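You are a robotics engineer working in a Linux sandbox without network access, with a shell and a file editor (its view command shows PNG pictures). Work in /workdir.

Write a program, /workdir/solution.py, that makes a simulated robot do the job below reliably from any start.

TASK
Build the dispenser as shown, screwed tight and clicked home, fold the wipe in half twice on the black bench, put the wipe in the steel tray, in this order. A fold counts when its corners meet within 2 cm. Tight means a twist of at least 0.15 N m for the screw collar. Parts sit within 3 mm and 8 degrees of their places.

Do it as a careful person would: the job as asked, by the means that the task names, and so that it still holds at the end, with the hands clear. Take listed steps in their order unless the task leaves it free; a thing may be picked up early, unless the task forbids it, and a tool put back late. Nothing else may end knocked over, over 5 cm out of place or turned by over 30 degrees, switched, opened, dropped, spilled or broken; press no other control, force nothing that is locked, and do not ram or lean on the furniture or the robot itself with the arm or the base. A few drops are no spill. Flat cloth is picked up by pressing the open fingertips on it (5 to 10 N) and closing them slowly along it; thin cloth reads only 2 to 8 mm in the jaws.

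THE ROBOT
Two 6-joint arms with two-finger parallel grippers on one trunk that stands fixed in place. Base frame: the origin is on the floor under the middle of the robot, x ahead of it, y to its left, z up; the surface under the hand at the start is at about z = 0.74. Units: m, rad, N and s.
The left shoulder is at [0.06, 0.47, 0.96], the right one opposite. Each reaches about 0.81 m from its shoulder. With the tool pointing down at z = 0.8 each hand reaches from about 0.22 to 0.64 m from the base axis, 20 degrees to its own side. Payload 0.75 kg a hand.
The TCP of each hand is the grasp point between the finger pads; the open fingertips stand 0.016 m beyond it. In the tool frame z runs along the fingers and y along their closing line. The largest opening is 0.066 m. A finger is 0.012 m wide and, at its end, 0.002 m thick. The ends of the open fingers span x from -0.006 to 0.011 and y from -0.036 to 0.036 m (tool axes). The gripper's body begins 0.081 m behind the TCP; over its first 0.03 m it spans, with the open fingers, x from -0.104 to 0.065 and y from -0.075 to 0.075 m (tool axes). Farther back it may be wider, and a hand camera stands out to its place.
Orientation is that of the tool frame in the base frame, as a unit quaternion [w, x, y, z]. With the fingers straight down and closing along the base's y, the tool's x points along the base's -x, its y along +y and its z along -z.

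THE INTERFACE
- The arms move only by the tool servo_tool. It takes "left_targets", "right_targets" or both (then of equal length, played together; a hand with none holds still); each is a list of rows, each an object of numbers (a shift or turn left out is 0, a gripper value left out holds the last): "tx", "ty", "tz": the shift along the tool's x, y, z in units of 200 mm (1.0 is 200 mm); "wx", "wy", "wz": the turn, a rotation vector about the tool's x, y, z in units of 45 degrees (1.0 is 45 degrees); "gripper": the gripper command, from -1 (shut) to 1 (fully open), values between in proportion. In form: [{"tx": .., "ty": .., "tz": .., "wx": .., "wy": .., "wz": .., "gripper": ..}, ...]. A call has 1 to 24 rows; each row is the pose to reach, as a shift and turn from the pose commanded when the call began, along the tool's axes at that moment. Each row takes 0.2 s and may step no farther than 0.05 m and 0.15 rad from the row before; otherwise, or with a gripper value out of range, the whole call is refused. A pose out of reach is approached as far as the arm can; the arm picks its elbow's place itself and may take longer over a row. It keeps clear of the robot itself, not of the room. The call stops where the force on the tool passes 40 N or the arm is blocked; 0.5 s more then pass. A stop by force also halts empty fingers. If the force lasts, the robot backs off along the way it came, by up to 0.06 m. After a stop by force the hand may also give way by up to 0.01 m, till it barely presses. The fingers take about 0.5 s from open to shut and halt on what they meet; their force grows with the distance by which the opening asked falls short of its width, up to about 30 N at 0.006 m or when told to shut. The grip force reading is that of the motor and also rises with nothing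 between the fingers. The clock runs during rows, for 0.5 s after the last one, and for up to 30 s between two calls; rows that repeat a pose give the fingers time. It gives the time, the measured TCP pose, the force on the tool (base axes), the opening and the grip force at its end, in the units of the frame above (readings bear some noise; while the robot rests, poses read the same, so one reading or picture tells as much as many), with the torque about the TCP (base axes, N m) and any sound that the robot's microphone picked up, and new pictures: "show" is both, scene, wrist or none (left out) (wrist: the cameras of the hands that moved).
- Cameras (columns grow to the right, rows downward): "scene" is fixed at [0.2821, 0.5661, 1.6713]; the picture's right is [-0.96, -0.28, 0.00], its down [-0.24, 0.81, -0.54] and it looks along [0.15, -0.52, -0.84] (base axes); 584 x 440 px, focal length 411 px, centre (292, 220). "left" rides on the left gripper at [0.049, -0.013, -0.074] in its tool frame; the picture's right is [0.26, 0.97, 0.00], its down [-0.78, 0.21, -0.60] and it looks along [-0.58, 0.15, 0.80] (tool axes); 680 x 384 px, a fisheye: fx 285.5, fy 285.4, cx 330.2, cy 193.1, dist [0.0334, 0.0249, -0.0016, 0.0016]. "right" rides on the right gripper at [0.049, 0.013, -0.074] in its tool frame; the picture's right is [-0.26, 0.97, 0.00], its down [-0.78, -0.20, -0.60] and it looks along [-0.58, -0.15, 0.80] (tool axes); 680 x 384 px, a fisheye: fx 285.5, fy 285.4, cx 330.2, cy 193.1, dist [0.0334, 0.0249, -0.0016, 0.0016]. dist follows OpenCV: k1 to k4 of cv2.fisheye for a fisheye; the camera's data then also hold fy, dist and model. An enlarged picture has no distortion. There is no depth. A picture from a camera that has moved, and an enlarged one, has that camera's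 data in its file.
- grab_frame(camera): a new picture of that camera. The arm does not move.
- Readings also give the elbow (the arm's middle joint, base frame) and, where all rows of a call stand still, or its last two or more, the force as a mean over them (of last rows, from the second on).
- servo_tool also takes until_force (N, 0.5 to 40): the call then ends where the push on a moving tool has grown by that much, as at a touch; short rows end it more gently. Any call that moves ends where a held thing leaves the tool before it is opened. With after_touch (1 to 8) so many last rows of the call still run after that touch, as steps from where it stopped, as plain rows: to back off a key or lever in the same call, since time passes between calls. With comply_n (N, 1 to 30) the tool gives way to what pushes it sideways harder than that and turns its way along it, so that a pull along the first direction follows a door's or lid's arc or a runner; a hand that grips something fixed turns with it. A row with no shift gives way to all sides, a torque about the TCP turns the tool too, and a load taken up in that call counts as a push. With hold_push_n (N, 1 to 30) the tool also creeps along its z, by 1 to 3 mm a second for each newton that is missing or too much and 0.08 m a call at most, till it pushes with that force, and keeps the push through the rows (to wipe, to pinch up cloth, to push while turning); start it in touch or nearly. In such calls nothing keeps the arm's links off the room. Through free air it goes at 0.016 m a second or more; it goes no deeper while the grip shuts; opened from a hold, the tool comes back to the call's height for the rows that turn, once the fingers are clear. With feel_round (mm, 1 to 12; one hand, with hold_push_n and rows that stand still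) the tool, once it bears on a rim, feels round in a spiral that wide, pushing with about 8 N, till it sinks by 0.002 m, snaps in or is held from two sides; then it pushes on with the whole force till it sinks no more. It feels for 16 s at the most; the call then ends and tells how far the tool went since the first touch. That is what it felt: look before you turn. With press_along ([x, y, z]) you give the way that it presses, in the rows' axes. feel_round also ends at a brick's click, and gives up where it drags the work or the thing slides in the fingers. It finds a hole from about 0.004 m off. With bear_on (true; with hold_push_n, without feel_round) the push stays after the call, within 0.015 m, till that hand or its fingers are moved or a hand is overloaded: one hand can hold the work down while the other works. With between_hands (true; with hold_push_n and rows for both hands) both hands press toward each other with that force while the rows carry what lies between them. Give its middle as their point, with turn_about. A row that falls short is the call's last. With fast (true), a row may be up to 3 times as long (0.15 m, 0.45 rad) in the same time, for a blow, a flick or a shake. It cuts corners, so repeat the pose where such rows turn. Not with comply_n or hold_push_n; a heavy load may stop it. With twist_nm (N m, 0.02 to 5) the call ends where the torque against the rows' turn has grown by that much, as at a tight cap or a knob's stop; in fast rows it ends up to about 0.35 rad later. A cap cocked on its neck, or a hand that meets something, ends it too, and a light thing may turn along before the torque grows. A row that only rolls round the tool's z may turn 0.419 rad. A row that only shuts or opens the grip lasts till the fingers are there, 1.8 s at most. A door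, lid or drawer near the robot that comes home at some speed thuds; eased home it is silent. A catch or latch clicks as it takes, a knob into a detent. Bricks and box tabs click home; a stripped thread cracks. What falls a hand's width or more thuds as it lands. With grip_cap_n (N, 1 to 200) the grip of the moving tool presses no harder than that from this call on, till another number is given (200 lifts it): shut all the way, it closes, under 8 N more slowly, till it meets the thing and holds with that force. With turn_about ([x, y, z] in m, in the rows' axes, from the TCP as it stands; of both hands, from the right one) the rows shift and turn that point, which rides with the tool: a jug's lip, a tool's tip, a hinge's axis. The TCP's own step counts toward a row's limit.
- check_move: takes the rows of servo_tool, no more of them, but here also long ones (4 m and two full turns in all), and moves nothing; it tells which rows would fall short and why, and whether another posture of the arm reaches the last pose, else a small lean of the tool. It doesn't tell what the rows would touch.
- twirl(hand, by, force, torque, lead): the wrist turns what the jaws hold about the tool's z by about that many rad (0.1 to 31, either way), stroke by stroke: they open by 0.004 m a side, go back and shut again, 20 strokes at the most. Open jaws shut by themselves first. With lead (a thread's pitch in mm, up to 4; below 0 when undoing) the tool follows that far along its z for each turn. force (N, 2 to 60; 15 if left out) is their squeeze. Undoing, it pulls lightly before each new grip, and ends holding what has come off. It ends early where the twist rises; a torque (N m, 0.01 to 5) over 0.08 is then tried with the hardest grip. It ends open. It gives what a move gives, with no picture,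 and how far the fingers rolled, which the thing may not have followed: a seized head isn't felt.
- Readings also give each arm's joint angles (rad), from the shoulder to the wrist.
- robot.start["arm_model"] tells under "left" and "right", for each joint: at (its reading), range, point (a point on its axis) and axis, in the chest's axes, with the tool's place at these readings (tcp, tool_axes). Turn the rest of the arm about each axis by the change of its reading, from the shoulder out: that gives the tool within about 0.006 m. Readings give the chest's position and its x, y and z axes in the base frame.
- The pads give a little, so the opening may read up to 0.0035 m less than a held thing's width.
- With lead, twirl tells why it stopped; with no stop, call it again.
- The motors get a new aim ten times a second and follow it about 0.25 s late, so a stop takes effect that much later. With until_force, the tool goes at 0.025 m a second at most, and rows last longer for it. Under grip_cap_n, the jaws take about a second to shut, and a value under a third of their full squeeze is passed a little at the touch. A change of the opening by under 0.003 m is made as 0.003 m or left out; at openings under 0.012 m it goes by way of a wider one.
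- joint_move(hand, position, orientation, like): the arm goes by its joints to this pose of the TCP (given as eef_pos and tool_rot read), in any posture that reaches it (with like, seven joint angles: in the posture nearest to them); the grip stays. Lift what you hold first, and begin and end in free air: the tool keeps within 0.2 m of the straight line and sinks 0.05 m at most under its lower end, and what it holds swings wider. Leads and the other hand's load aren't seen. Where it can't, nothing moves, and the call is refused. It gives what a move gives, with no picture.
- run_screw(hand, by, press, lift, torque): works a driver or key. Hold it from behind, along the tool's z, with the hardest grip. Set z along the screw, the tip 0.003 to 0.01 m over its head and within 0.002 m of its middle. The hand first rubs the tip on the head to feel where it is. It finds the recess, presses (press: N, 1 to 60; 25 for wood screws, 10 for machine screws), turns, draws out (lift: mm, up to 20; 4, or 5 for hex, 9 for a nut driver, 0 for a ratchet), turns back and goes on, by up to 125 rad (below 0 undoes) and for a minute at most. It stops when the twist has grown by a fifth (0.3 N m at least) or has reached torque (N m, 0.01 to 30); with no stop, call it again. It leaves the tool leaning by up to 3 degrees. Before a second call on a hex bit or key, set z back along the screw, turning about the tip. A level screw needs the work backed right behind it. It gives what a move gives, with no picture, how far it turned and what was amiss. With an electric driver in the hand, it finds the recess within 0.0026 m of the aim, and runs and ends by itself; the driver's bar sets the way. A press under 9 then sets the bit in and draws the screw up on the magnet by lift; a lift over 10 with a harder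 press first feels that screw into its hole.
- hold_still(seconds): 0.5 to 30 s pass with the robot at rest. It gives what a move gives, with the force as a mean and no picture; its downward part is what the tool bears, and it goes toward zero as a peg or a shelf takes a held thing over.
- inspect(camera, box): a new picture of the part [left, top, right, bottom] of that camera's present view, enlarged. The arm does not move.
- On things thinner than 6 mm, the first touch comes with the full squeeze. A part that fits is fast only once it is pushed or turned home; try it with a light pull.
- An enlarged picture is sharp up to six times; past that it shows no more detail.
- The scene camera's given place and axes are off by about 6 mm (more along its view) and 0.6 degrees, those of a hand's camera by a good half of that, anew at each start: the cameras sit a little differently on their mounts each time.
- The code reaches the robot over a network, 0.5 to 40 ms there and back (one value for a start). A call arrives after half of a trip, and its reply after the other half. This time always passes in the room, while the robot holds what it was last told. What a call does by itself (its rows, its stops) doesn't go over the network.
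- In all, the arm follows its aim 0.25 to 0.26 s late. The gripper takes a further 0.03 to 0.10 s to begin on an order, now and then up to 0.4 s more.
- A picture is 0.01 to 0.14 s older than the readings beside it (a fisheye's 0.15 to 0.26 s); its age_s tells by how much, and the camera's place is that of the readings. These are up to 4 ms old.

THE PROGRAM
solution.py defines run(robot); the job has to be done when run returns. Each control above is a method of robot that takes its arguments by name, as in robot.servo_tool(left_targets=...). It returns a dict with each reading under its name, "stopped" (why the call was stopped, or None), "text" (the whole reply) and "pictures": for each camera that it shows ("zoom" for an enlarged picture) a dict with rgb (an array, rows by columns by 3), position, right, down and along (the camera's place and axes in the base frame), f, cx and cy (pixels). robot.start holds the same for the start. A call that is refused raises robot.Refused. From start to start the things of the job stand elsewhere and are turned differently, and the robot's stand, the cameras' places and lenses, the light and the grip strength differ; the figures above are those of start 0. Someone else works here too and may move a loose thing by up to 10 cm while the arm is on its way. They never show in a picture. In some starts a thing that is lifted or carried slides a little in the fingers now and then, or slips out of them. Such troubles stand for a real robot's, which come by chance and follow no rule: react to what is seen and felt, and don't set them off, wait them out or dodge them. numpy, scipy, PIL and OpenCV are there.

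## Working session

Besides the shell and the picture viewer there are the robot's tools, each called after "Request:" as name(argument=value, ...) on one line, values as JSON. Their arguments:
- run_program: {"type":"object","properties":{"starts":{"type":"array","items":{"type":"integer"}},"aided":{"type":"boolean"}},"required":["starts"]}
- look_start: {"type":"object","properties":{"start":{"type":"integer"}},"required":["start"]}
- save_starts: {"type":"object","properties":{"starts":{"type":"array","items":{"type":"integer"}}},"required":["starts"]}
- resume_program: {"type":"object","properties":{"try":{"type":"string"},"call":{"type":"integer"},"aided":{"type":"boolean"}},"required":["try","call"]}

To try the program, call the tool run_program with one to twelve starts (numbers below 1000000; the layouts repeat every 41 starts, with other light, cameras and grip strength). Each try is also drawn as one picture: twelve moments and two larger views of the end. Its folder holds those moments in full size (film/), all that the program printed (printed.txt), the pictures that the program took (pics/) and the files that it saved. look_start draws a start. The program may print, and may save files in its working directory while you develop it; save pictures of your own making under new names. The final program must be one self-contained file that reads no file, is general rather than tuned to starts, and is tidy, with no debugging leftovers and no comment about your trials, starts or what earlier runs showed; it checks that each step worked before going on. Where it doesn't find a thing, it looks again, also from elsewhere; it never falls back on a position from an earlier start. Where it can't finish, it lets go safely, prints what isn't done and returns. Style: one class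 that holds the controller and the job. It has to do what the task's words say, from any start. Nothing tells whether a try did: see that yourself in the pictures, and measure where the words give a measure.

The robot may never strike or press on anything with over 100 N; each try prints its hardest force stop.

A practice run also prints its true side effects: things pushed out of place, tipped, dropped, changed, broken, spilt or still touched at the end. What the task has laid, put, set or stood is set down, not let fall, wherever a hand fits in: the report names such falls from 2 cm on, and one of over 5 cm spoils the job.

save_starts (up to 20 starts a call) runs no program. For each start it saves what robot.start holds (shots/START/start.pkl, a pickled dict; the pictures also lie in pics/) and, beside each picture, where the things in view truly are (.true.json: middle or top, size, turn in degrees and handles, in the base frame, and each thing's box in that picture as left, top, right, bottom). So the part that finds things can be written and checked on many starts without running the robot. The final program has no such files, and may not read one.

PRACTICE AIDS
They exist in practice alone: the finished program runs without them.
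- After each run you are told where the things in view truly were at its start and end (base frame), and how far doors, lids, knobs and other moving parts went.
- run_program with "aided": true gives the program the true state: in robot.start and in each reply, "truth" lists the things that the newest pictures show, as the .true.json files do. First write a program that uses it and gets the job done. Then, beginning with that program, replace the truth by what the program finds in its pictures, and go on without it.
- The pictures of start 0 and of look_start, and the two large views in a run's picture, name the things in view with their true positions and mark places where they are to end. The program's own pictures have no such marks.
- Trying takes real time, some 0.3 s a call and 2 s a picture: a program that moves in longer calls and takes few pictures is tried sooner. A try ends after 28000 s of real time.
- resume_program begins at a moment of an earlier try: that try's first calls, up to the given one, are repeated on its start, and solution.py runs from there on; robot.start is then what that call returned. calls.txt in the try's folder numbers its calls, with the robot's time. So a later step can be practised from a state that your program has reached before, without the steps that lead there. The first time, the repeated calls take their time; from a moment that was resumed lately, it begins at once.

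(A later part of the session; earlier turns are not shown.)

```bash
cd /workdir && cat src/70_wipe.py
```

```text
    # ------------------------------------------------------------------ seeing the wipe

    @staticmethod
    def paleness(view, colours):
        """How much brighter and bluer than the bench in a view these colours are: about 1 for the wipe."""
        pixels = view.rgb[::4, ::4].reshape(-1, 3)
        share = pixels[:, 1] / np.percentile(pixels[:, 1], 98)
        ratios = np.log((colours + 5) / (np.median(pixels[np.abs(share - 0.48) < 0.17], axis=0) + 5))
        red, green, blue = np.moveaxis(ratios, -1, 0)
        return np.maximum(green, 0.1 * green) + 1.4 * np.maximum(green + blue - 2 * red, 0)

    def cloth(self, views, centre, reach, cell):
        """Points of the largest pale patch on the bench within reach of a centre, and points seen to be bare."""
        counts = np.full(2, 4 * int(reach / cell / 2))
        origin = centre[:2] - (counts - 1) * cell / 2
        points = np.dstack([origin + np.moveaxis(np.indices(counts), 0, 2) * cell, np.full(counts, BENCH)])
        votes = 0
        for view in views:
            image, weight = self.chart(view, origin, cell, counts, BENCH + 0.003)
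            votes += weight * np.sign(self.paleness(view, cv2.GaussianBlur(image, (0, 0), 0.8)) - 0.5)
        free = (self.room_at(points) > 0) & (np.abs(apply(inverse(self.places['tray'].pose), points)).max(2) > 0.112)
        patches, _ = ndimage.label(ndimage.binary_opening((votes > 0) & free))
        return points[patches == np.bincount(patches.ravel(), minlength=2)[1:].argmax() + 1], points[votes < 0]

    def overlook(self, centre, aside=0.0):
        """Three pictures from the right hand, high over a spot or a little to one side of it."""
        arm = self.right
        way = azimuth(centre - arm.shoulder) + aside
        spot = arm.shoulder + heading(way) * np.clip(norm((centre - arm.shoulder)[:2]) - 0.12, 0.3, 0.45)
        return self.tour(arm, [(*spot[:2], 0.97, way + yaw, lean, way) for yaw, lean in ((0.6, 0), (0, -0.35), (-0.6, 0))])

    def find_tray(self):
        """See where the tray stands now, and map the room that is left over the bench."""
        last = self.places.pop('tray', None)
        views = self.overlook(last.pose[:3, 3]) if last else []
        if not (last and self.locate('tray', views, (last.pose[:3, 3], 0.13))
                or self.locate('tray', views + self.tour(self.right, STATIONS['right']), TRAY_AREA)):
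            raise Mishap('the tray is nowhere to be seen')
        self.map_room()

    def find_wipe(self):
        """Look down on the wipe; gives its corners, in the order of the supposed outline whose sides it has."""
        centre, views = self.outlines[0].mean(0), []
        for aside in (0, 0.25, -0.25):
            views += self.overlook(centre, aside)
            points, _ = self.cloth(views, centre, 0.32, 0.002)
            self.show_cloth('wipe', views, centre, 0.32, 0.002, points)  # dev
            for outline in self.outlines if len(points) > 2000 else ():
                centre, corner = points.mean(0), self.corner(outline, 0, 1)
                first = self.bisector(corner) + np.pi
                first += wrap(np.radians(cv2.minAreaRect(points[:, :2].astype(np.float32))[2] + 45) - first, np.pi / 2)
                step = -np.sign(np.linalg.det(corner)) * np.pi / 2
                seen = np.array([self.apex(points, heading(first + i * step)) for i in range(4)])
                self.note('OUTLINE', *seen[:, :2], self.sides(seen), self.sides(outline))  # dev
                if np.abs(self.sides(seen) - self.sides(outline)).max() < 0.035:
                    self.outlines = [seen]
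                    return seen
        raise Unfinished("the wipe doesn't lie flat and square")

    @staticmethod
    def sides(outline):
        return norm(outline - np.roll(outline, -1, axis=0))

    @staticmethod
    def apex(points, outward):
        """Where the two edges meet that bound the points at a right-angled corner."""
        sides = [heading(azimuth(outward) + way * np.pi / 4) for way in (-1, 1)]
        near = points[points @ outward > (points @ outward).max() - 0.018]
        return Z * BENCH + sum(side * np.percentile(near @ side, 99) for side in sides)

    def find_corner(self, arm, corner, reach, bluntness=0.02):
        """How far from its supposed place the hand's camera shows a corner of the wipe, or None if it doesn't."""
        view, point = self.look(arm), corner[:3, 3]
        points, bare = self.cloth([view], point, reach + 0.025, 0.001)
        self.show_cloth('corner', [view], point, reach + 0.025, 0.001, points, corner)  # dev
        if len(points) < 300:
            return None
        apex = self.apex(points, -heading(self.bisector(corner)))
        self.seen(arm, corner, apex - point, np.sum(norm(bare - apex) < 0.015), norm(points - apex).min())  # dev
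        plain = np.sum(norm(bare - apex) < 0.015) > 100 and norm(points - apex).min() < bluntness
        return apex - point if plain and norm(apex - point) < reach else None

    # ------------------------------------------------------------------ planning for the wipe

    @staticmethod
    def corner(outline, index, other):
        """The frame of a corner of an outline: its y runs along the edge to the other corner, its x along the second."""
        edges = unit(outline[[(2 * index - other) % 4, other % 4]] - outline[index])
        return pose(outline[index], np.vstack([edges, Z]).T)

    @staticmethod
    def bisector(corner):
        return azimuth(corner[:, 0] + corner[:, 1])

    @staticmethod
    def halved_pose(outline):
        """The frame of the halved wipe: in the middle of its open side, with x toward the crease."""
        return pose(outline[:2].mean(0), turn(Z * (azimuth(outline[0] - outline[1]) - np.pi / 2)))

    @staticmethod
    def tiptoe(point, yaws, leans):
        """Tool poses with the fingertips at a point; a lean is a level vector, as long as the fingers lean that way."""
        T = np.zeros((*np.shape(leans)[:-1], 4, 4)) + np.eye(4)
        turns = Rotation.from_rotvec(np.cross(leans, Z)) * Rotation.from_rotvec(np.multiply.outer(yaws, Z))
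        T[..., :3, :3] = turns.as_matrix() @ downward(0)
        return shifted(T, point - T[..., :3, :3] @ TIP + Z * 0.005 * np.abs(T[..., 2, :1]))

    def posture(self, stance):
        return self.joints(stance.arm, self.tiptoe(stance.point, stance.yaw, stance.lean))

    def map_room(self):
        """Note for each cell over the bench how far it is from the nearest thing."""
        tops, rim = np.full(MAP_SIZE[:2], -1), apply(self.places['tray'].pose, resample(FORMS['tray'].lines[0], CELL)[0])
        cells = np.clip(np.round((np.vstack([self.obstacles('tray'), rim]) - MAP_ORIGIN) / CELL).astype(int), 0, MAP_SIZE - 1)
        np.maximum.at(tops, tuple(cells[:, :2].T), cells[:, 2])
        self.room = ndimage.distance_transform_edt(ndimage.grey_closing(tops, 5)[..., None] < np.arange(MAP_SIZE[2])) * CELL

    def room_at(self, points):
        cells = np.clip(((points - MAP_ORIGIN) / CELL + 0.5).astype(int), 0, MAP_SIZE - 1)
        return self.room[cells[..., 0], cells[..., 1], cells[..., 2]]

    def spare_room(self, outline):
        """How far the wipe would lie from the things on the bench and from its front edge."""
        rim = resample(outline, 0.015)[0]
        return min(self.room_at(rim).min(), outline[:, 0].min() - self.places['nest'].pose[0, 3] + NEST_SETBACK)

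    def leeway(self, arm, point, postures, opening):
        """The room round hand and forearm in each posture with the fingertips at a point, and the hand's probes."""
        q = postures + arm.errors[:6]
        elbow = Rotation.from_euler('ZY', np.c_[q[:, 0], q[:, 1] + q[:, 2]])
        turns = (elbow * Rotation.from_euler('ZYZ', q[:, 3:])).as_matrix().transpose(0, 2, 1)
        point = point + Z * 0.005 * np.abs(turns[:, :1, 2:])
        hand = point + (HAND_PROBES[:, :3] + np.outer(HAND_PROBES[:, 4], Y * opening) - TIP) @ turns
        forearm = point - [TIP + Z * arm.lengths[2]] @ turns - elbow.apply(Z)[:, None] * np.arange(0, 0.25, 0.04)[:, None]
        rooms = np.minimum(self.room_at(hand), hand[..., 2] - BENCH + 0.012) - HAND_PROBES[:, 3]
        return np.minimum(rooms.min(1), self.room_at(forearm).min(1) - 0.05), hand

    def stance(self, arm, corner, gap, spots, yaws, leans, costs, opening=0.02, before=None):
        """The cheapest of these yaws and leans with which the fingertips can stand at spots in a corner's frame.

        The hand keeps within gap of the fingertips on the side of the other hand, and clear of things on its way
        from the stance before. A cost of 100 or more means that it is out of easy reach or short of room.
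        """
        yaws = yaws + np.zeros(len(leans))
        for point in apply(corner, spots):
            T = self.tiptoe(point, yaws, leans)
            q, strain = self.joints(arm, T), self.strain(arm, T)
            costs = costs + strain ** 2 + 100 * (strain > 0.95) * strain + 100 * (np.abs(q[:, 5] - q[:, 0] + yaws) > np.pi)
            q, yaws, leans, costs = (each[costs < costs.min() + 50] for each in (q, yaws, leans, costs))
            room, hand = self.leeway(arm, point, q, opening)
            room = np.minimum(room, gap - ((hand - point) @ corner[:3, 1]).max(1))
            for share in (0.25, 0.5, 0.75) if before else ():
                between = point + share * (before.point - point), q + share * (self.posture(before) - q)
                room = np.minimum(room, self.leeway(arm, *between, opening)[0] + 0.005)
            costs = costs + 0.5 * np.exp(-np.maximum(room, 0) / 0.01) + (room < 0) * (100 - 1e4 * room)
        best = costs.argmin()
        return Record(arm=arm, point=apply(corner, spots[0]), yaw=yaws[best], lean=leans[best], cost=costs[best])

    def pinching(self, route):
        """The stance for pinching the wipe at the start of a route, with both fingertips down."""
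        style, (skews, tilts) = route.style, np.mgrid[-0.2:0.2:3j, -1:1:41j].reshape(2, -1)
        spots, leans = np.outer([style.bite, style.bite + style.give], X + Y), heading(route.yaw + skews) * tilts[:, None]
        costs = 2.5 * norm(leans - heading(self.bisector(route.source)) * style.lean) ** 2 + 12 * skews ** 2
        return self.stance(route.arm, route.source, style.gap, spots, route.yaw + skews, leans, costs, style.opening)

    def pressing(self, arm, frame, spots, yaw):
        """The stance for pressing both open fingertips on spots of the wipe."""
        leans = np.outer(np.arange(-20, 21) * 0.05, heading(yaw))
        return self.stance(arm, frame, np.inf, spots, yaw, leans, norm(leans) ** 2, OPENING)

    def passing(self, route, stop, before=None, watch=False):
        """The stance at a stop of a hand's route; with watch, its camera shows the bench round the target."""
        target, pinch, (*spot, swivel, over, care) = route.target, route.pinch, stop
        side, twists = np.sign(np.linalg.det(target)), TWISTS if before else [0]
        wanted = (turn(Z * (route.turn + side * swivel)) @ turn(np.cross(Z, route.source[:3, 0]) * over)
                  @ self.tiptoe(0, pinch.yaw, pinch.lean)[:3, :3])
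        rest, rough = downward(0) @ wanted.T @ TILTS, pinch.yaw + route.turn + side * (swivel + 0.62 * over)
        yaws = rough + np.clip(wrap(azimuth(rest[:, 0] + np.cross(rest[:, 1], Z)) - rough), -0.5, 0.5)
        yaws, leans = np.add.outer(twists, yaws).ravel(), np.tile(LEANS, (len(twists), 1))
        T = self.tiptoe(apply(target, spot), yaws, leans)
        costs = care * np.arccos(np.clip((np.sum(T[:, :3, :3] * wanted, (1, 2)) - 1) / 2, -1, 1)) ** 2
        costs += 3 * np.repeat(twists, len(LEANS)) ** 2
        if watch:
            here, around = self.tool(route.arm), apply(target, lathe((0, 15), (0, 40))[::6])
            around = apply(here, (around - T[:, None, :3, 3]) @ T[:, :3, :3]).reshape(-1, 3)
            costs -= 5 * self.in_sight(self.imagine(route.arm, here), around).reshape(len(T), -1).mean(1)
        stance = self.stance(route.arm, target, route.style.gap, [spot], yaws, leans, costs, before=before)  # dev
        stance.rest = np.degrees(np.abs(turn_vector(self.tiptoe(0, stance.yaw, stance.lean)[:3, :3] @ wanted.T) @ target[:3, 1::-1]))  # dev
        return stance  # dev
        return self.stance(route.arm, target, route.style.gap, [spot], yaws, leans, costs, before=before)

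    def plan_route(self, arm, source, target, style, limit):
        """How a hand, either way round, can bring a part of the wipe from source to target at a cost under the limit."""
        best, way = Record(cost=np.inf), azimuth(source[:3, 3] - arm.shoulder)
        if limit <= 0 or max(norm(T[:2, 3] - arm.shoulder[:2]) for T in (source, target)) > REACH:
            return best
        for yaw in way + wrap(self.bisector(source) - way + np.array([0, np.pi])):
            route = Record(arm=arm, source=source, target=target, style=style, yaw=yaw,
                           turn=wrap(azimuth(target[:, 1]) - azimuth(source[:, 1])))
            route.pinch, ends = self.pinching(route), [stops[-1] for stops, _, _ in style.legs.values()]
            route.cost = route.pinch.cost
            for stop in (ends[-1], *ends[:-1][:2]):
                if route.cost < min(limit, best.cost):
                    route.cost += self.passing(route, stop).cost
            if route.cost < min(limit, best.cost):
                best = route
        return best

    def plan_routes(self, before, after, sources, targets, style, limit):
        """How both hands can bring two corners of one outline to two corners of another."""
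        plan = Record(cost=0, routes=[])
        for arm, way in zip(self.arms, (1, -1)):
            plan.routes.append(self.plan_route(arm, self.corner(before, *sources[::way]), self.corner(after, *targets[::way]),
                                               style, limit - plan.cost))
            plan.cost += plan.routes[-1].cost
        return plan

    def plan_laying(self, outline, limit):
        """How to draw the folded wipe by its closed corner over the rim of the tray and into its middle."""
        best, tray, source = Record(cost=np.inf), self.places['tray'].pose, self.corner(outline, 2, 3)
        for way in np.pi / 2 + wrap(azimuth(tray[:, 0]), np.pi / 2) + np.array([-0.6, 0.6]):
            change = wrap(way - self.bisector(source))
            target = pose(tray[:3, 3] - heading(way) * 0.105, turn(Z * change) @ source[:3, :3])
            tail = apply(source, (0.07, 0.07, 0)) - target[:3, 3]
            cost = 2 * change ** 2 + 30 * np.cross(tail, heading(way))[2] ** 2
            route = self.plan_route(self.right, source, target, TRAY_LAYING, min(limit, best.cost) - cost)
            if route.cost < np.inf:
                best = Record(cost=cost + route.cost, routes=[route])
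        return best

    def plan_second_fold(self, outline, limit):
        """How to turn one end of the halved wipe over onto the other; the first route is that on its open side."""
< truncated lines 235-283 >
...ost):
                    best = Record(cost=total, work=self.slide, routes=stances, result=site.outline)
        return best

    def plan_first_fold(self, outline, limit):
        """How to lift the open wipe by one side, lay half of it down and bring that side back onto the other."""
        best = Record(cost=np.inf)
        for site, i in product(self.sites, range(4)):
            way, bound = 1 if outline[i - 1, 1] > outline[i, 1] else -1, min(limit, best.cost) - 0.04 / site.room
            if abs(wrap(azimuth(site.outline[1] - site.outline[0]) - azimuth(outline[i] - outline[i - 1]))) < 1.3:
                plan = self.plan_routes(outline, site.outline, [(i - 1) % 4, i][::way], [0, 1][::way], FIRST_FOLD,
                                        bound - min(site.cost, self.sites[0].cost + SLIDING))
                cost = plan.cost + min(site.cost, self.plan_slide(site.outline, min(site.cost, bound - plan.cost)).cost)
                if cost < bound:
                    best = Record(cost=cost + 0.04 / site.room, work=self.fold_once, routes=plan.routes, result=site.outline)
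        return best

    # ------------------------------------------------------------------ handling the wipe

    @staticmethod
    def displaced(stance, shift):
        return Record(**{**vars(stance), 'point': stance.point + shift})

    def hover(self, stance, opening):
        self.travel(stance.arm, self.tiptoe(stance.point + Z * 0.035, stance.yaw, stance.lean), opening)

    def make_way(self, stance):
        """Take the other hand away if it is near where this one is to work."""
        other = self.arms[stance.arm is self.left]
        if norm(self.tool(other)[:3, 3] - stance.point) < 0.3:
            self.park(other)

    def touch_down(self, stance):
        """Set the open fingertips on the bench and bear on them."""
        arm, goal = stance.arm, self.tiptoe(stance.point, stance.yaw, stance.lean)
        self.move(arm, shifted(goal, Z * 0.012), speed=0.01, relax=True)
        self.settle(arm, shifted(goal, Z * 0.012), TIP, 0.0015)
        self.move(arm, shifted(goal, -Z * 0.001), speed=0.005, free=False, steady=True)
        for _ in range(4):
            before = self.tool(arm)
            self.press(arm, TIP, 4)
            self.note('touch', arm.name, offset(goal, before, TIP)[:3], offset(goal, self.tool(arm), TIP)[:3], 'roll', self.tool(arm)[2, 1], arm.force)  # dev
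            if offset(before, self.tool(arm), TIP)[2] > -0.0012:
                break

    def gather(self, routes):
        """Shut the jaws slowly along the bench, giving way inward as the corners rise between them."""
        starts = [self.tool(route.arm) for route in routes]
        for _ in range(4):
            widths, moves = np.r_[np.arange(0, max(route.arm.width for route in routes), 0.005)[::-1], 0, 0], []
            for route, start in zip(routes, starts):
                arm, give = route.arm, route.source[:3, :3] @ (X + Y) * route.style.give
                openings = np.minimum(widths, arm.width)
                path = [self.joints(arm, shifted(start, give * (1 - opening / route.style.opening))) for opening in openings]
                moves.append((arm, path + self.loading(arm, TIP, 3), openings))
            if not self.drive(moves, free=False, steady=True, grip_cap_n=200)['stopped']:
                break

    def carry(self, stops, speed, force=0.0):
        """Move the hands together through the stops, each a list of stances; the fingertips go straight."""
        arms, postures, rows = [stance.arm for stance in stops[0]], np.array([list(map(self.posture, stop)) for stop in stops]), []
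        for before, after in zip(postures, postures[1:]):
            ends = [(self.tool(arm, a), self.tool(arm, b)) for arm, a, b in zip(arms, before, after)]
            length = max(max(norm(offset(A, B, TIP)[:3]) / speed, angle_between(A, B) / max(0.08, 2.4 * speed)) for A, B in ends)
            for share in self.eased(length):
                poses = map(self.tool, arms, before + share * (after - before))
                rows.append([self.joints(arm, shifted(T, apply(A + share * (B - A) - T, TIP)))
                             for arm, T, (A, B) in zip(arms, poses, ends)])
        paths = np.swapaxes(np.add(rows, [self.loading(arm, TIP, force) for arm in arms]), 0, 1)
        for _ in range(4):
            if not self.drive([(arm, path, None) for arm, path in zip(arms, paths)], free=False)['stopped']:
                return
            paths = paths[:, sum(norm(path - arm.q) for arm, path in zip(arms, paths)).argmin():]
        raise Mishap('a hand is blocked')

    def follow(self, routes, leg):
        """Move the hands through a leg of their routes."""
        ways, ((*stops, last), speed, watchers) = [], routes[0].style.legs[leg]
        for index, route in enumerate(routes):
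            way = [route.stance]
            for stop in stops:
                way.append(self.passing(route, stop, way[-1]))
            route.stance = self.passing(route, last, way[-1], index < watchers)
            ways.append(way + [route.stance])
        self.note('stances', leg, *[[(round(s.cost), 'bend', *map(round, s.rest), 'yaw', round(np.degrees(s.yaw)), *(np.linalg.solve(r.target[:3, :3], s.lean)[:2] * 100).round().astype(int).tolist()) for s in way[1:]] for r, way in zip(routes, ways)])  # dev
        self.carry(list(zip(*ways)), speed)
        self.probe('wipe', leg)  # dev

    def straddle(self, route):
        """Set a hand's fingertips on either side of the corner that it is to pinch."""
        self.hover(self.pinching(route), route.style.opening)
        miss = self.find_corner(route.arm, route.source, 0.04)
        if miss is None:
            self.hover(self.displaced(self.pinching(route), route.source[:3, :3] @ [-0.012, -0.012, 0.025]), route.style.opening)
            miss = self.find_corner(route.arm, route.source, 0.04)
        if miss is None:
            raise Mishap('a corner of the wipe is not where it was')
        route.source = shifted(route.source, miss)
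        route.stance = route.pinch = self.pinching(route)
        self.note('stance', route.arm.name, route.stance.point, 'yaw', np.degrees(route.stance.yaw), 'lean', route.stance.lean @ heading(self.bisector(route.source)), 'cost', route.stance.cost, 'seen', miss)  # dev
        self.touch_down(route.stance)

    def pinch(self, routes):
        """Take hold of the wipe where the routes begin and lift it a little."""
        self.routes = routes  # dev
        for _ in range(4):
            for route in routes:
                self.straddle(route)
            self.gather(routes)
            down = [self.displaced(route.stance, apply(self.tool(route.arm), TIP) - route.stance.point) for route in routes]
            for route, stance in zip(routes, down):
                route.stance = self.displaced(stance, route.source[:3, :3] @ [0.005, 0, 0.035])
            self.carry([down, [route.stance for route in routes]], 0.012)
            for route in routes:
                self.anchor(route.arm)
            self.note('WIDTHS', *[route.arm.width for route in routes])  # dev
            routes = [route for route in routes if not 0.0006 < route.arm.width < 0.012]
            if not routes:
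                return
        raise Mishap("the wipe can't be pinched")

    def release(self, routes):
        """Open the jaws no more than the cloth needs and draw the fingers out of it."""
        for stance in (route.stance for route in routes):
            self.settle(stance.arm, self.tiptoe(stance.point, stance.yaw, stance.lean), TIP, 0.002)
        self.probe('wipe', 'down')  # dev
        self.call('servo_tool', **{route.arm.name + '_targets': [{'gripper': self.grip_value(route.style.slack)}] * 3
                                   for route in routes})
        for route in routes:
            self.carry([[route.stance], [self.displaced(route.stance, route.target[:3, :3] @ route.style.exit)]], 0.01)
        self.probe('wipe', 'laid')  # dev

    def aim_at_corners(self, routes, reach):
        """Look where the two corners lie that the held ones are to meet; tells whether they lie flat and near by."""
        misses = [self.find_corner(route.arm, route.target, reach, bluntness=0.005) for route in routes]
        if any(miss is None for miss in misses):
            return False
        along = routes[0].target[:3, 0]
        ahead = np.outer(misses @ along, along)
        for route, shift in zip(routes, ahead + (misses - ahead).mean(0)):
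            route.target = shifted(route.target, shift)
        return True

    def fold_once(self, routes):
        """Let the open wipe hang from two corners, lay its lower half on the bench and the upper half on that."""
        self.pinch(routes)
        for _ in range(5):
            for leg in ('hang', 'land', 'return'):
                self.follow(routes, leg)
            if self.aim_at_corners(routes, 0.045):
                break
        self.follow(routes, 'approach')
        self.aim_at_corners(routes, 0.025)
        self.follow(routes, 'lay')
        self.release(routes)

    def fold_again(self, routes):
        """Draw the halved wipe back by one end, turn that end over onto the other and smooth both sides."""
        (first, second), along, across = routes, *routes[0].target[:3, :2].T
        planned = np.array([route.source[:3, 3] for route in routes])
        self.pinch(routes)
        misses = [route.source[:3, 3] for route in routes] - planned
        skew = along * (along @ (misses[1] - misses[0]))
        first.target, second.target = shifted(first.target, misses[0]), shifted(second.target, misses[0] + skew)
        self.follow(routes, 'haul')
        self.follow(routes, 'return')
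        miss = self.find_corner(first.arm, shifted(first.target, along * 0.022), 0.06)
        aside = SIDE_ALLOWANCE + (0 if miss is None else 0.7 * miss @ across)
        second.target, pivot = shifted(second.target, -2 * skew), apply(first.target, (0.27, 0.07, 0))
        for route in routes:
            route.target = turned(route.target, np.cross(across, along) * aside / 0.24, pivot)
        self.follow(routes, 'lay')
        self.release(routes)
        for route in routes:
            self.smooth(route.target)
            self.probe('wipe', 'smooth')  # dev

    def smooth(self, corner):
        """Walk the fingertips from the crease to a corner: the rear one pins the wipe while the other strokes ahead."""
        options = [self.pressing(arm, corner, [(0.1, 0.02, 0), (0.03, 0.02, 0)], azimuth(corner[:, 1]) + half_turns * np.pi)
                   for arm in self.arms for half_turns in (-1, 0, 1)]
        stance, ahead = min(options, key=lambda option: option.cost), -corner[:3, 0]
        if stance.cost > 130:
            return
        arm, openings, start = stance.arm, np.linspace(0.013, 0.063, 10), self.tiptoe(stance.point, stance.yaw, stance.lean)
        self.note('smooth', arm.name, stance.cost, stance.lean)  # dev
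        self.make_way(stance)
        self.hover(self.displaced(stance, Z * 0.005), openings[0])
        self.touch_down(self.displaced(stance, Z * 0.003))
        rear = stance.point - ahead * openings[0] / 2
        for step in range(3):
            way = 1 - 2 * (step % 2)
            pin = rear + ahead * (step // 2 * np.ptp(openings) + step % 2 * openings[-1])
            pin[2] = BENCH + offset(start, self.tool(arm), TIP)[2] - abs(self.tool(arm)[2, 1]) * arm.width / 2 - 0.001
            widths, tilt = np.pad(openings[::way], 1, 'edge'), np.cross(ahead, Z) * way * 0.08
            path = [self.joints(arm, turned(shifted(start, pin - stance.point + ahead * way * width / 2), tilt, pin))
                    for width in widths]
            self.drive([(arm, path + self.loading(arm, TIP, 3), widths)], free=False)
            T = self.tool(arm)  # dev
            self.note('walk', step, *sorted([apply(inverse(corner) @ T, TIP + Y * s * arm.width / 2) for s in (1, -1)], key=lambda p: -p[0]), arm.force)  # dev
        self.rise(arm, 0.04)

    def slide(self, stances):
        """Press both fingertips on the wipe and take it along over the bench."""
        arm = stances[0].arm
        self.hover(stances[0], OPENING)
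        self.touch_down(stances[0])
        for before, after in zip(stances, stances[1:]):
            sunk = offset(self.tiptoe(before.point, before.yaw, before.lean), self.tool(arm), TIP)[2]
            self.carry([[self.displaced(stance, Z * sunk)] for stance in (before, after)], 0.008, force=7)
            self.note('slide', arm.name, offset(self.tiptoe(after.point, after.yaw, after.lean), self.tool(arm), TIP), arm.force)  # dev
        self.rise(arm, 0.04)
        self.probe('wipe', 'slid')  # dev

    def stand_back(self):
        """Let go of the wipe, if a hand still holds it, and take both hands away."""
        for arm in self.arms:
            if arm.width < 0.012:
                self.jaws(arm, 0.03)
        for arm in self.arms:
            self.park(arm)

    def fold_wipe(self):
        """Work on the wipe till a look shows it folded twice."""
        for attempt in range(8):
            self.stand_back()
            outline = self.find_wipe()
            folds = round(4 - self.sides(outline).sum() / SIDE)
            self.probe('wipe', 'found')  # dev
            if folds == 2:
                return
            for limit in (100, 400):
                plan = (self.plan_first_fold, self.plan_second_fold)[folds](outline, limit)
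                if folds == 1 and attempt < 5:
                    plan = min(plan, self.plan_slide(outline, min(limit, plan.cost)), key=lambda each: each.cost)
                if plan.cost < np.inf:
                    break
            else:
                raise Unfinished('the arms have no room to fold the wipe')
            self.outlines.insert(0, plan.result)
            self.planned(plan)  # dev
            plan.work(plan.routes)
        raise Unfinished("the wipe doesn't stay folded")

    def lay_in_tray(self):
        """Draw the folded wipe into the tray and see that none of it is left outside."""
        self.stand_back()
        self.find_tray()
        plan = self.plan_laying(self.find_wipe(), 600)
        if plan.cost == np.inf:
            raise Unfinished("the folded wipe can't be reached")
        self.planned(plan)  # dev
        self.pinch(plan.routes)
        self.follow(plan.routes, 'lift')
        self.follow(plan.routes, 'lay')
        self.release(plan.routes)
        centre = self.places['tray'].pose[:3, 3]
        views = self.overlook(centre + Y * 0.1)
        outside, _ = self.cloth(views, centre, 0.4, 0.002)
        self.show_cloth('tray', views, centre, 0.4, 0.002, outside)  # dev
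        self.note('OUTSIDE', len(outside))  # dev
        if len(outside) > 1500:
            raise Mishap('the wipe is not in the tray')

    def show_cloth(self, *words): pass  # dev
    def planned(self, *words): pass  # dev
    def seen(self, *words): pass  # dev
```

```bash
cd /workdir && cat dev/cloth18.py; cat tmp/e3.sh; cat dev/spy2.py; cat dev/cloth_util.py
```

```text
old_slide=Cloth.plan_slide
def plan_slide(j,outline,limit):
    if j.phase==1 and j.layout in(0,2,19):
        keep=j.sites;lo,rot={0:(0.05,0),2:(0.08,0.2),19:(0.04,0.45)}[j.layout]
        d=[offset(j.halved_pose(outline),j.halved_pose(s.outline),HALVED.mean(0)) for s in keep]
        j.sites=[s for s,x in zip(keep,d) if norm(x[:3])>lo and abs(x[5])>rot];p=old_slide(j,outline,100);j.sites=keep;p.cost-=50;return p
    return old_slide(j,outline,limit)
Cloth.plan_slide=plan_slide
def main(j,robot):
    j.robot=Spy(robot,j);j.begin();built(j,j.layout not in(11,13,14,47,12));j.outlines=[j.wipe];j.map_room();j.rate_sites()
    j.persist(j.fold_wipe,attempts=3);j.persist(j.lay_in_tray,attempts=2);j.stand_back();j.shot('end',j.wc,0.13)
r=$1;shift;pat=$1;shift
for s in ${@:-0 3 5 9 18 7 8 10 16 4 15 2}; do echo "== $s"; grep -E "$pat" runs/${r}_start$s/log.txt | cut -d' ' -f3- | sed 's/, / /g' | cut -c1-150; done
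class Spy:
    def __init__(s,robot,job):s.r=robot;s.j=job;s.start=robot.start;s.Refused=robot.Refused
    def __getattr__(s,name):
        def f(**a):
            r=getattr(s.r,name)(**a)
            for w in r.get('truth',None) or []:
                if w['name']=='wipe' and r.get('pictures'):s.j.own=np.array(w['own_corners']);s.j.wc=np.array(w['centre'])
            return r
        return f
def fmt(P):return ' '.join('('+' '.join(str(int(round(v))) for v in p*1000)+')' for p in P)
def seen(j,arm,corner,miss,bare,blunt):
    d=j.own+j.gauge-corner[:3,3];low=d[(d[:,2]<0.02)&(norm(d)<0.09)];R=corner[:3,:3]
    j.note('SEEN',j.phase,arm.name[0],fmt([(miss@R)[:2]]),'truth',fmt(low@R),'bare',bare,'blunt %.1f'%(blunt*1000),'#%d'%(j.n-1))
def layers(j,tag,C,ids):
    P=apply(np.linalg.inv(C),(j.own+j.gauge)[ids]);j.note('STACK',j.phase,tag,fmt(np.vstack([P[0],P[1:]-P[0]])),'max',round(1000*norm(P[:,None]-P).max()))
def ends(j,tag):
    c=j.own+j.gauge
    for ids,o in((j.order[:2],j.order[3]),(j.order[:1:-1],j.order[0])):
        y=unit((c[o]-c[ids[0]])*[1,1,0]);x=np.cross(y,Z);x*=np.sign(x@(j.wc+j.gauge-c[o]))
        layers(j,tag,pose([*c[ids[0],:2],BENCH],np.c_[x,y,Z]),ids)
def planned(j,p):
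    w=getattr(p,'work',None);j.phase=3 if w is None else {'fold_once':1,'fold_again':2,'slide':9}[w.__name__]
    j.note('PLAN',j.phase,'%.1f'%p.cost,*['%s%.1f'%(r.arm.name[0],r.cost) for r in p.routes],j.mm(p.result) if w else '')
    if j.phase==1:
        a,b=[int(np.argmin(norm(j.own-r.source[:3,3]))) for r in p.routes];j.order=[(2*a-b)%4,a,b,(2*b-a)%4]
    if j.phase==2 and norm(j.own[j.order[2]]-p.routes[0].source[:3,3])>0.1:j.order=j.order[::-1]
def probe(j,name,tag):
    if name!='wipe':return Dev.probe(j,name,tag)
    if tag not in('down','laid','smooth','slid','found'):return
    j.shot(tag,j.wc,0.17 if j.phase in(0,1,9) else 0.13)
    if tag=='down':
        for r in j.routes:
            I=np.linalg.inv(r.target);tip=apply(j.tool(r.arm),TIP)
            j.note('AT',j.phase,tag,r.arm.name[0],'tip',fmt([apply(I,tip)]),'corners',fmt([apply(I,p) for p in j.own+j.gauge if norm(p-tip)<0.07]),'w','%.1f'%(r.arm.width*1000))
    elif j.phase in(1,9):ends(j,tag)
    elif j.phase==2:layers(j,tag,j.routes[0].target,j.order)
    elif j.phase==3:
        T=j.routes[0].target;layers(j,tag,pose(apply(T,(0.15,0.15,0.004)),T[:3,:3]*[-1,-1,1]),j.order)
Cloth.seen=seen;Cloth.planned=planned;Cloth.probe=probe;Cloth.phase=0
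def built(j,keep):
    for n in STEPS:
        p=j.places.pop(n);j.set_place('stem' if n=='pump' else n,j.seats(n)[0])
        if keep:j.places['loose '+n]=p
class Cloth(Dev):
    def shot(self,tag,c=None,size=0.2):
        c=self.wc if c is None else c
        w=self.snap(tag,np.array(c),size).get('wipe')
        if w:self.wc=np.array(w['centre']);self.own=np.array(w['own_corners']);self.note('WIPE',tag,(self.own*1000-[0,0,740]).round().astype(int).tolist(),w['top_z'],w['lies_open'],{k:v for k,v in w.items() if k not in('name','centre','corners','top_z','own_corners','lies_open','box')},'#%d'%(self.n-1))
        return self.own
    def hand(self,arm,tag):
        self.calls+=1;u=self.project(self.imagine(arm,self.tool(arm)),apply(self.tool(arm),TIP))
        r=self.robot.inspect(camera=arm.name,box=[float(x) for x in(u[0]-150,max(0,u[1]-125),u[0]+150,min(384,u[1]+100))])
        cv2.imwrite('t%02d_%s.jpg'%(self.n,tag),r['pictures']['zoom']['rgb'][...,::-1]);self.n+=1
        for w in r.get('truth',[]):
            if w['name']=='wipe':self.wc=np.array(w['centre']);self.own=np.array(w['own_corners']);self.note('WIPE',tag,(self.own*1000-[0,0,740]).round().astype(int).tolist(),w['top_z'],w['lies_open'],'#%d'%(self.n-1))
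    def mm(self,p):return ((np.array(p)-self.gauge)*1000-[0,0,740]).round().astype(int).tolist()
    def begin(self):
        w=[t for t in self.robot.start['truth'] if t['name']=='wipe'][0];self.wc=np.array(w['centre']);own=self.own=np.array(w['own_corners'])
        c=CACHE.get(tuple(np.round(self.scene0['position'],3).tolist()))
        if c:
            self.layout=c['start']
            for arm,v in zip(self.arms,c['arms']):arm.errors,arm.sag,arm.play=map(np.array,v);arm.unsure=True
            for k,T in c['places'].items():self.set_place(k,np.array(T),FORMS[k.split()[0]])
            self.park(self.right);self.park(self.left)
        else:self.layout=-1;self.survey();self.save('survey')
        self.wipe=np.array([self.places[f'corner {i}'].pose[:3,3] for i in range(4)]);self.wipe[:,2]=BENCH
        self.gauge=(self.wipe.mean(0)-own.mean(0))*[1,1,0];self.note('GAUGE',self.gauge)
    def probe(self,name,tag,arms=()):
        if name!='wipe':return Dev.probe(self,name,tag)
        self.note('TIPS',tag,self.mm([apply(self.tool(a),TIP) for a in self.arms]),'WIDTH',*[round(a.width*1000,1) and '%.1f'%(a.width*1000) for a in self.arms])
        if tag in('set','shut'):return
        for a in arms:self.hand(a,tag)
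        if not arms:self.shot(tag,self.wc,0.17)
    def show_cloth(self,tag,views,centre,reach,cell,points,corner=None):
        counts=np.full(2,4*int(reach/cell/2));origin=centre[:2]-(counts-1)*cell/2
        m=np.zeros(counts,np.uint8);m[tuple(np.round((points[:,:2]-origin)/cell).astype(int).T)]=1
        ims=[]
        for v in views:
            im,w=self.chart(v,origin,cell,counts,BENCH+0.003);im=(im*np.where(w>0,1,0.4)[...,None]).clip(0,255).astype(np.uint8)[...,::-1].copy()
            cv2.drawContours(im,cv2.findContours(m,cv2.RETR_LIST,cv2.CHAIN_APPROX_NONE)[0],-1,(0,0,255),1);ims.append(im[::-1,::-1])
        cv2.imwrite('t%02d_%s.jpg'%(self.n,tag),np.hstack(ims))
        pickle.dump(dict(views=[{**vars(v),'arm':v.arm.name,'smooth':None,'rgb':cv2.imencode('.jpg',(v.rgb/v.arm.balance).round().clip(0,255).astype(np.uint8),[1,96])[1]} for v in views],centre=centre,reach=reach,cell=cell,corner=corner,own=self.own+self.gauge,phase=self.phase,tools=[self.tool(a) for a in self.arms],widths=[a.width for a in self.arms],balance=[v.arm.balance for v in views]),open('t%02d.pkl'%self.n,'wb'));self.n+=1
def run(robot):
    j=Cloth(robot)
    try:main(j,robot)
    except Exception:j.note(traceback.format_exc());print(traceback.format_exc()[-200:])
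```

```bash
cd /workdir && sed -n 232,286p src/70_wipe.py; cat src/06_parts.py | sed -n 70,112p
```

```text
    def plan_second_fold(self, outline, limit):
        """How to turn one end of the halved wipe over onto the other; the first route is that on its open side."""
        best, outline = Record(cost=np.inf), apply(self.halved_pose(outline), HALVED)
        for end, haul in product(([0, 3], [1, 2]), HAULS):
            sources = sorted(end, key=lambda i: -outline[i, 1])
            targets = [i ^ 1 for i in sources]
            after = outline + unit(outline[sources[0]] - outline[targets[0]]) * haul
            after[sources] += 0.43 * (after[targets] - after[sources])
            room, bound = self.spare_room(after), min(limit, best.cost)
            if room > 0.008:
                plan = self.plan_routes(outline, after, sources, targets, SECOND_FOLD, bound)
                after[sources] = after[targets] + unit(after[sources] - after[targets]) * SIDE / 2
                result = after[sorted(targets) + end[::-1]]
                cost = plan.cost + 0.02 / room
                cost += self.plan_laying(result, bound - cost).cost
                if cost < bound:
                    best = Record(cost=cost, work=self.fold_again, routes=plan.routes[::1 if sources == end else -1], result=result)
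        return best

    def rate_sites(self):
        """Note the places that have room for the halved wipe, and what the second fold costs at and round each."""
        outlines = [apply(pose((x, y, BENCH), turn(Z * yaw)), HALVED)
                    for x, y, yaw in np.mgrid[0.22:0.62:0.02, -0.28:0.2:0.02, -np.pi:np.pi:np.pi / 12].reshape(3, -1).T]
        outlines.sort(key=lambda outline: norm(outline.mean(0)[:2] - [0.45, 0]))
        sites = [Record(outline=outline, room=room) for outline in outlines if (room := self.spare_room(outline)) > 0.015][:900]
        costs = np.array([self.plan_second_fold(site.outline, 60).cost for site in sites])
        ends = np.array([site.outline[:2].ravel() for site in sites])
        for site, cost, end in zip(sites, costs, ends):
            site.cost = cost + 40 / (1 + np.sum(costs[norm(ends - end) < 0.065] < np.inf))
        self.sites = sorted(sites, key=lambda site: site.cost)

    def plan_slide(self, outline, limit):
        """How one hand can slide the halved wipe to a place where it can be folded again."""
        best, start, options = Record(cost=np.inf), self.halved_pose(outline), []
        for site in takewhile(lambda site: site.cost + SLIDING < limit, self.sites):
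            change = offset(start, self.halved_pose(site.outline), HALVED.mean(0))
            options.append((site.cost + 0.04 / site.room + SLIDING + 40 * norm(change[:3]) + 12 * abs(change[5]), change, site))
        for cost, change, site in sorted(options, key=lambda option: option[0])[:12]:
            shares = np.linspace(0, 1, int(max(norm(change[:3]) / 0.04, abs(change[5]) / 0.3)) + 2)
            poses = [shifted(turned(start, change[3:] * share, outline.mean(0)), change[:3] * share) for share in shares]
            if cost > min(limit, best.cost) or any(self.spare_room(apply(T, HALVED)) < 0.004 for T in poses[1:]):
                continue
            ahead = change[:3] @ start[:3, :3]
            spot = HALVED.mean(0) + ahead / (norm(ahead) + 0.1 * abs(change[5]) + 0.001) * [0.03, 0.08, 0]
            for arm, yaw in product(self.arms, np.arange(-4, 5) * np.pi / 2 + azimuth(start[:, 0])):
                total, stances = cost + 2 * np.sin(yaw - azimuth(start[:, 0])) ** 2, []
                for T, share in zip(poses, shares):
                    if total < min(limit, best.cost):
                        stances.append(self.pressing(arm, T, [spot], yaw + change[5] * share))
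                        total += stances[-1].cost
                if total < min(limit, best.cost):
                    best = Record(cost=total, work=self.slide, routes=stances, result=site.outline)
        return best

    def plan_first_fold(self, outline, limit):
    'bottle': Record(onto='nest', play=0.003, seat=0.004, clear=0.0175, rim=0.0175, floor=None),
    'pump': Record(onto='bottle', play=0.006, seat=0.086, clear=0.0725, rim=0.0725, floor=None),
    'collar': Record(onto='stem', play=0.0018, seat=-0.003, clear=0.0435, rim=0.025, floor=None),
    'sleeve': Record(onto='stem', play=0.0016, seat=0.005, clear=0.0355, rim=0.0287, floor=None),
    'dish': Record(onto='stem', play=0.0015, seat=0.0337, clear=0.0068, rim=0.0068, floor=0.0135),
    'cover': Record(onto='dish', play=0.002, seat=0.0137, clear=0.0063, rim=0.0063, floor=0.0147),
}
AWKWARD = 5.0                   # a part whose grasp costs more than this is first moved to a better spot
LEAD = 0.003 / (2 * np.pi)      # how far the collar sinks for each radian
COLLAR_HOME = -0.009            # its height over the pump's origin when it is right down
NEST_SETBACK = 0.207            # how far behind the bench's front edge the nest is bolted down
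SIDE = 0.303                    # of the open wipe
HALVED = np.array([[0, 1, 0], [0, -1, 0], [1, -1, 0], [1, 1, 0]]) * [0.145, SIDE / 2, 0]
LEANS = np.array([(x, y, 0) for x in np.arange(-8, 9) * 0.15 for y in np.arange(-8, 9) * 0.15 if np.hypot(x, y) < 1.25])
TILTS = Rotation.from_rotvec(np.cross(LEANS, Z)).as_matrix()
TWISTS = np.arange(-3, 4) * 0.25
CELL = 0.005                    # of the map of the room over the bench
MAP_ORIGIN, MAP_SIZE = np.array([0.05, -0.65, BENCH]), np.array([180, 260, 70])
# Points on the hand, the room that each needs, and how far it moves along y as the jaws open.
HAND_PROBES = np.array([(*point, 0.018, 0) for body in PALM for point in surface_points(body, 0.026)]
                       + [(*point * [1, side, 1], 0.004, side / 2) for body in FINGER for point in surface_points(body, 0.02)
                          for side in (1, -1)])

# How a hand handles a corner of the wipe. Each leg of its way has stops, a speed and the number of hands that then look
# at their targets. A stop is given from the target: the fingertips' place (along the wipe's side, across toward the other
# hand, up), how far the corner should have swivelled and turned over since it was pinched, and how much that matters.
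FIRST_FOLD = Record(gap=0.13, opening=0.052, bite=0.012, give=0.011, lean=0, slack=0.018, exit=(0, 0, 0.045), legs={
    'hang': ([(-0.038, 0.016, 0.325, 0.8, 0, 1)], 0.02, 0),
    'land': ([(0.152, 0.016, 0.125, 0.8, 0, 1)], 0.044, 0),
    'return': ([(0.12, 0.016, 0.1, 0.6, 0, 1), (0.078, 0.016, 0.066, 0.4, 0, 1)], 0.02, 2),
    'approach': ([(0.044, 0.016, 0.043, 0.1, 0, 1), (0.02, 0.016, 0.027, 0, 0, 2)], 0.012, 2),
    'lay': ([(0.011, 0.016, 0.012, 0, 0, 2)], 0.012, 0)})
SECOND_FOLD = Record(gap=0.053, opening=OPENING, bite=0.015, give=0.008, lean=0.5, slack=0.024, exit=(-0.02, -0.02, 0.04), legs={
    'haul': ([(0.251, 0.021, 0.115, 0, 1, 2)], 0.02, 0),
    'return': ([(0.226, 0.021, 0.095, 0, 1, 2), (0.18, 0.021, 0.09, 0, 1.4, 2)], 0.02, 1),
    'lay': ([(0.1, 0.022, 0.064, 0, 2.2, 2), (0.064, 0.025, 0.04, 0, 3, 2), (0.037, 0.026, 0.015, 0, 3, 2)], 0.012, 0)})
TRAY_LAYING = Record(gap=np.inf, opening=OPENING, bite=0.012, give=0.01, lean=0, slack=0.024, exit=(0, 0, 0.05), legs={
    'lift': ([(0.19, 0.19, 0.045, 0, 0, 1)], 0.014, 0),
    'lay': ([(0.11, 0.11, 0.045, 0, 0, 1), (0.05, 0.05, 0.03, 0, 0, 1), (0.015, 0.015, 0.014, 0, 0, 2)], 0.014, 0)})
HAULS = 0.135, 0.085            # how far the halved wipe may be drawn back as its end is turned over
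SIDE_ALLOWANCE = 0.006          # that end settles toward the open side by so much
SLIDING = 15.0                  # what it costs to slide the halved wipe elsewhere
REACH = 0.76                    # no corner farther from a shoulder, over the bench, can be handled
```

```bash
cd /workdir && bash tmp/e3.sh 036 "PLAN|STACK|MISHAP|!!|OUTSIDE" 0 3 16 13 19 2
```

```text
== 0
PLAN 1 27.0 l2.1 r0.8 ((525 145 0) (311 -69 0) (413 -172 0) (628 43 0))
STACK 1 laid (0 0 1) (4 1 1) max 5
STACK 1 laid (0 0 1) (5 9 2) max 10
STACK 1 found (0 0 1) (4 1 1) max 5
STACK 1 found (0 0 1) (5 9 2) max 10
PLAN 9 -5.5 r0.6 r0.7 r0.7 ((609 94 0) (347 -58 0) (419 -183 0) (682 -32 0))
STACK 9 slid (0 0 1) (1 2 1) max 2
STACK 9 slid (0 0 1) (5 9 2) max 10
STACK 9 found (0 0 1) (1 2 1) max 2
STACK 9 found (0 0 1) (5 9 2) max 10
PLAN 2 18.7 l7.1 r9.7 ((482 30 0) (558 -94 0) (429 -173 0) (353 -50 0))
  !! servo_tool stopped in row 6 (left hand): the held thing left the tool; the commanded pose is now the measured one
STACK 2 laid (7 8 1) (-1 -3 0) (-5 -1 20) (-6 2 18) max 21
STACK 2 smooth (11 4 1) (0 -2 0) (-8 -2 13) (-12 -1 13) max 17
STACK 2 smooth (12 10 1) (-1 -3 0) (-10 -14 6) (-15 -13 6) max 21
STACK 2 found (12 10 1) (-1 -3 0) (-10 -14 6) (-15 -13 6) max 21
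PLAN 3 1.3 r0.6 
STACK 3 laid (16 -8 1) (0 3 0) (-6 -8 9) (-10 -9 9) max 18
OUTSIDE 7318
MISHAP the wipe is not in the tray
== 3
PLAN 1 27.8 l2.2 r0.7 ((524 129 0) (310 -85 0) (412 -188 0) (627 27 0))
STACK 1 laid (0 0 1) (-1 6 15) max 16
STACK 1 laid (0 0 1) (-1 7 2) max 7
STACK 1 found (0 0 1) (-1 6 15) max 16
STACK 1 found (0 0 1) (-1 7 2) max 7
PLAN 2 20.6 l8.2 r10.1 ((446 25 0) (549 -77 0) (443 -185 0) (340 -84 0))
STACK 2 laid (10 2 1) (0 -9 13) (-19 1 19) (-8 5 14) max 27
STACK 2 smooth (19 -4 1) (0 -9 13) (-20 -2 17) (-11 4 12) max 27
STACK 2 smooth (19 -4 1) (0 -9 13) (-20 -2 17) (-11 4 12) max 27
STACK 2 found (19 -4 1) (0 -9 13) (-20 -2 17) (-11 4 12) max 27
PLAN 3 1.8 r0.5 
STACK 3 laid (-6 27 3) (1 -5 13) (-17 5 16) (-8 9 11) max 24
OUTSIDE 7913
MISHAP the wipe is not in the tray
== 16
PLAN 1 27.9 l3.3 r0.9 ((571 141 0) (308 -10 0) (381 -136 0) (643 16 0))
STACK 1 laid (0 0 1) (4 -1 0) max 4
STACK 1 laid (0 0 1) (4 10 3) max 11
STACK 1 found (0 0 1) (4 -1 0) max 4
STACK 1 found (0 0 1) (4 10 3) max 11
PLAN 2 20.1 l8.1 r9.1 ((443 77 0) (506 -54 0) (369 -120 0) (307 11 0))
STACK 2 laid (10 -3 1) (-3 -4 0) (-26 -17 12) (-10 -5 36) max 38
STACK 2 smooth (12 -5 1) (-3 -4 0) (-27 -17 14) (-27 -9 12) max 35
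STACK 2 smooth (12 -2 1) (-3 -5 0) (-26 -18 12) (-26 -10 14) max 34
STACK 2 found (12 -2 1) (-3 -5 0) (-26 -18 12) (-26 -10 14) max 34
PLAN 3 2.3 r0.6 
STACK 3 laid (34 10 1) (-6 1 0) (-29 -4 16) (-31 2 14) max 34
OUTSIDE 7752
MISHAP the wipe is not in the tray
== 13
PLAN 1 61.8 l2.6 r0.7 ((484 69 0) (405 -223 0) (545 -261 0) (624 32 0))
STACK 1 laid (0 0 1) (-2 9 16) max 18
STACK 1 laid (0 0 1) (4 9 3) max 10
STACK 1 found (0 0 1) (-2 9 16) max 18
STACK 1 found (0 0 1) (4 9 3) max 10
PLAN 9 58.0 r0.4 r0.4 r0.5 r0.5 r0.6 ((671 22 0) (378 -56 0) (416 -196 0) (708 -118 0))
STACK 9 slid (0 0 1) (-2 9 15) max 18
STACK 9 slid (0 0 1) (3 9 2) max 9
STACK 9 found (0 0 1) (-2 9 15) max 18
STACK 9 found (0 0 1) (3 9 2) max 9
PLAN 2 22.5 l8.4 r10.5 ((518 -11 0) (598 -132 0) (472 -216 0) (392 -95 0))
  !! servo_tool stopped in row 6 (right hand): the held thing left the tool; the commanded pose is now the measured one
STACK 2 laid (15 6 1) (0 -6 5) (-13 -6 22) (-8 -8 33) max 35
STACK 2 smooth (22 0 1) (0 -6 1) (-17 -14 3) (-16 -16 8) max 24
STACK 2 smooth (22 0 1) (0 -6 1) (-17 -14 3) (-16 -16 8) max 24
STACK 2 found (22 0 1) (0 -6 1) (-17 -14 3) (-16 -16 8) max 24
PLAN 3 2.5 r0.6 
STACK 3 laid (22 -2 1) (-1 -2 2) (-14 -11 5) (-14 -9 6) max 19
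OUTSIDE 12021
MISHAP the wipe is not in the tray
== 19
PLAN 1 29.0 l3.2 r0.8 ((564 127 0) (350 -87 0) (452 -190 0) (666 25 0))
STACK 1 laid (0 0 1) (0 4 1) max 4
STACK 1 laid (0 0 1) (4 6 3) max 8
STACK 1 found (0 0 1) (0 4 1) max 4
STACK 1 found (0 0 1) (4 6 3) max 8
PLAN 9 -3.6 r0.4 r0.4 r0.4 ((643 39 0) (350 -39 0) (388 -179 0) (681 -101 0))
STACK 9 slid (0 0 1) (-1 3 0) max 3
STACK 9 slid (0 0 1) (4 6 3) max 8
STACK 9 found (0 0 1) (-1 3 0) max 3
STACK 9 found (0 0 1) (4 6 3) max 8
PLAN 2 17.7 l7.9 r7.3 ((498 9 0) (545 -128 0) (401 -177 0) (355 -40 0))
  !! servo_tool stopped in row 8 (right hand): the force on the tool passed its limit at 40 N (the readings are from after the stop); the commanded po
STACK 2 laid (6 -2 1) (1 -12 7) (-20 0 20) (-1 11 45) max 46
STACK 2 smooth (7 0 1) (-1 -14 0) (-23 -1 8) (-28 9 8) max 36
STACK 2 smooth (10 12 1) (-1 -15 0) (-23 -4 7) (-28 4 7) max 34
STACK 2 found (10 12 1) (-1 -15 0) (-23 -4 7) (-28 4 7) max 34
PLAN 3 1.9 r0.7 
STACK 3 laid (16 10 1) (0 -8 6) (-23 2 9) (-26 8 8) max 30
OUTSIDE 7583
MISHAP the wipe is not in the tray
== 2
PLAN 1 29.2 l3.4 r0.8 ((566 131 0) (351 -84 0) (454 -186 0) (668 28 0))
STACK 1 laid (0 0 1) (6 8 14) max 17
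STACK 1 laid (0 0 1) (0 0 0) max 0
STACK 1 found (0 0 1) (6 8 14) max 17
STACK 1 found (0 0 1) (0 0 0) max 0
PLAN 9 0.5 l1.1 l0.9 l0.7 l0.6 ((610 179 0) (347 28 0) (420 -98 0) (682 54 0))
STACK 9 slid (0 0 1) (4 8 14) max 17
STACK 9 slid (0 0 1) (-2 0 0) max 2
STACK 9 found (0 0 1) (4 8 14) max 17
STACK 9 found (0 0 1) (-2 0 0) max 2
PLAN 2 22.7 l10.0 r9.5 ((484 106 0) (559 -18 0) (429 -96 0) (354 28 0))
  !! servo_tool stopped in row 9 (right hand): the force on the tool passed its limit at 40 N (the readings are from after the stop); the commanded po
  !! servo_tool stopped in row 2 (right hand): the force on the tool passed its limit at 40 N (the readings are from after the stop); the commanded po
STACK 2 laid (2 -2 1) (8 -21 17) (-6 2 37) (-11 6 31) max 38
STACK 2 smooth (8 -3 1) (8 -21 17) (-24 -8 13) (-20 1 6) max 37
STACK 2 smooth (1 3 1) (5 -23 16) (-25 -13 9) (-21 -6 7) max 32
STACK 2 found (1 3 1) (5 -23 16) (-25 -13 9) (-21 -6 7) max 32
PLAN 3 2.7 r0.7 
STACK 3 laid (9 7 1) (5 -22 16) (-23 -10 9) (-18 -4 7) max 32
OUTSIDE 7998
MISHAP the wipe is not in the tray
```

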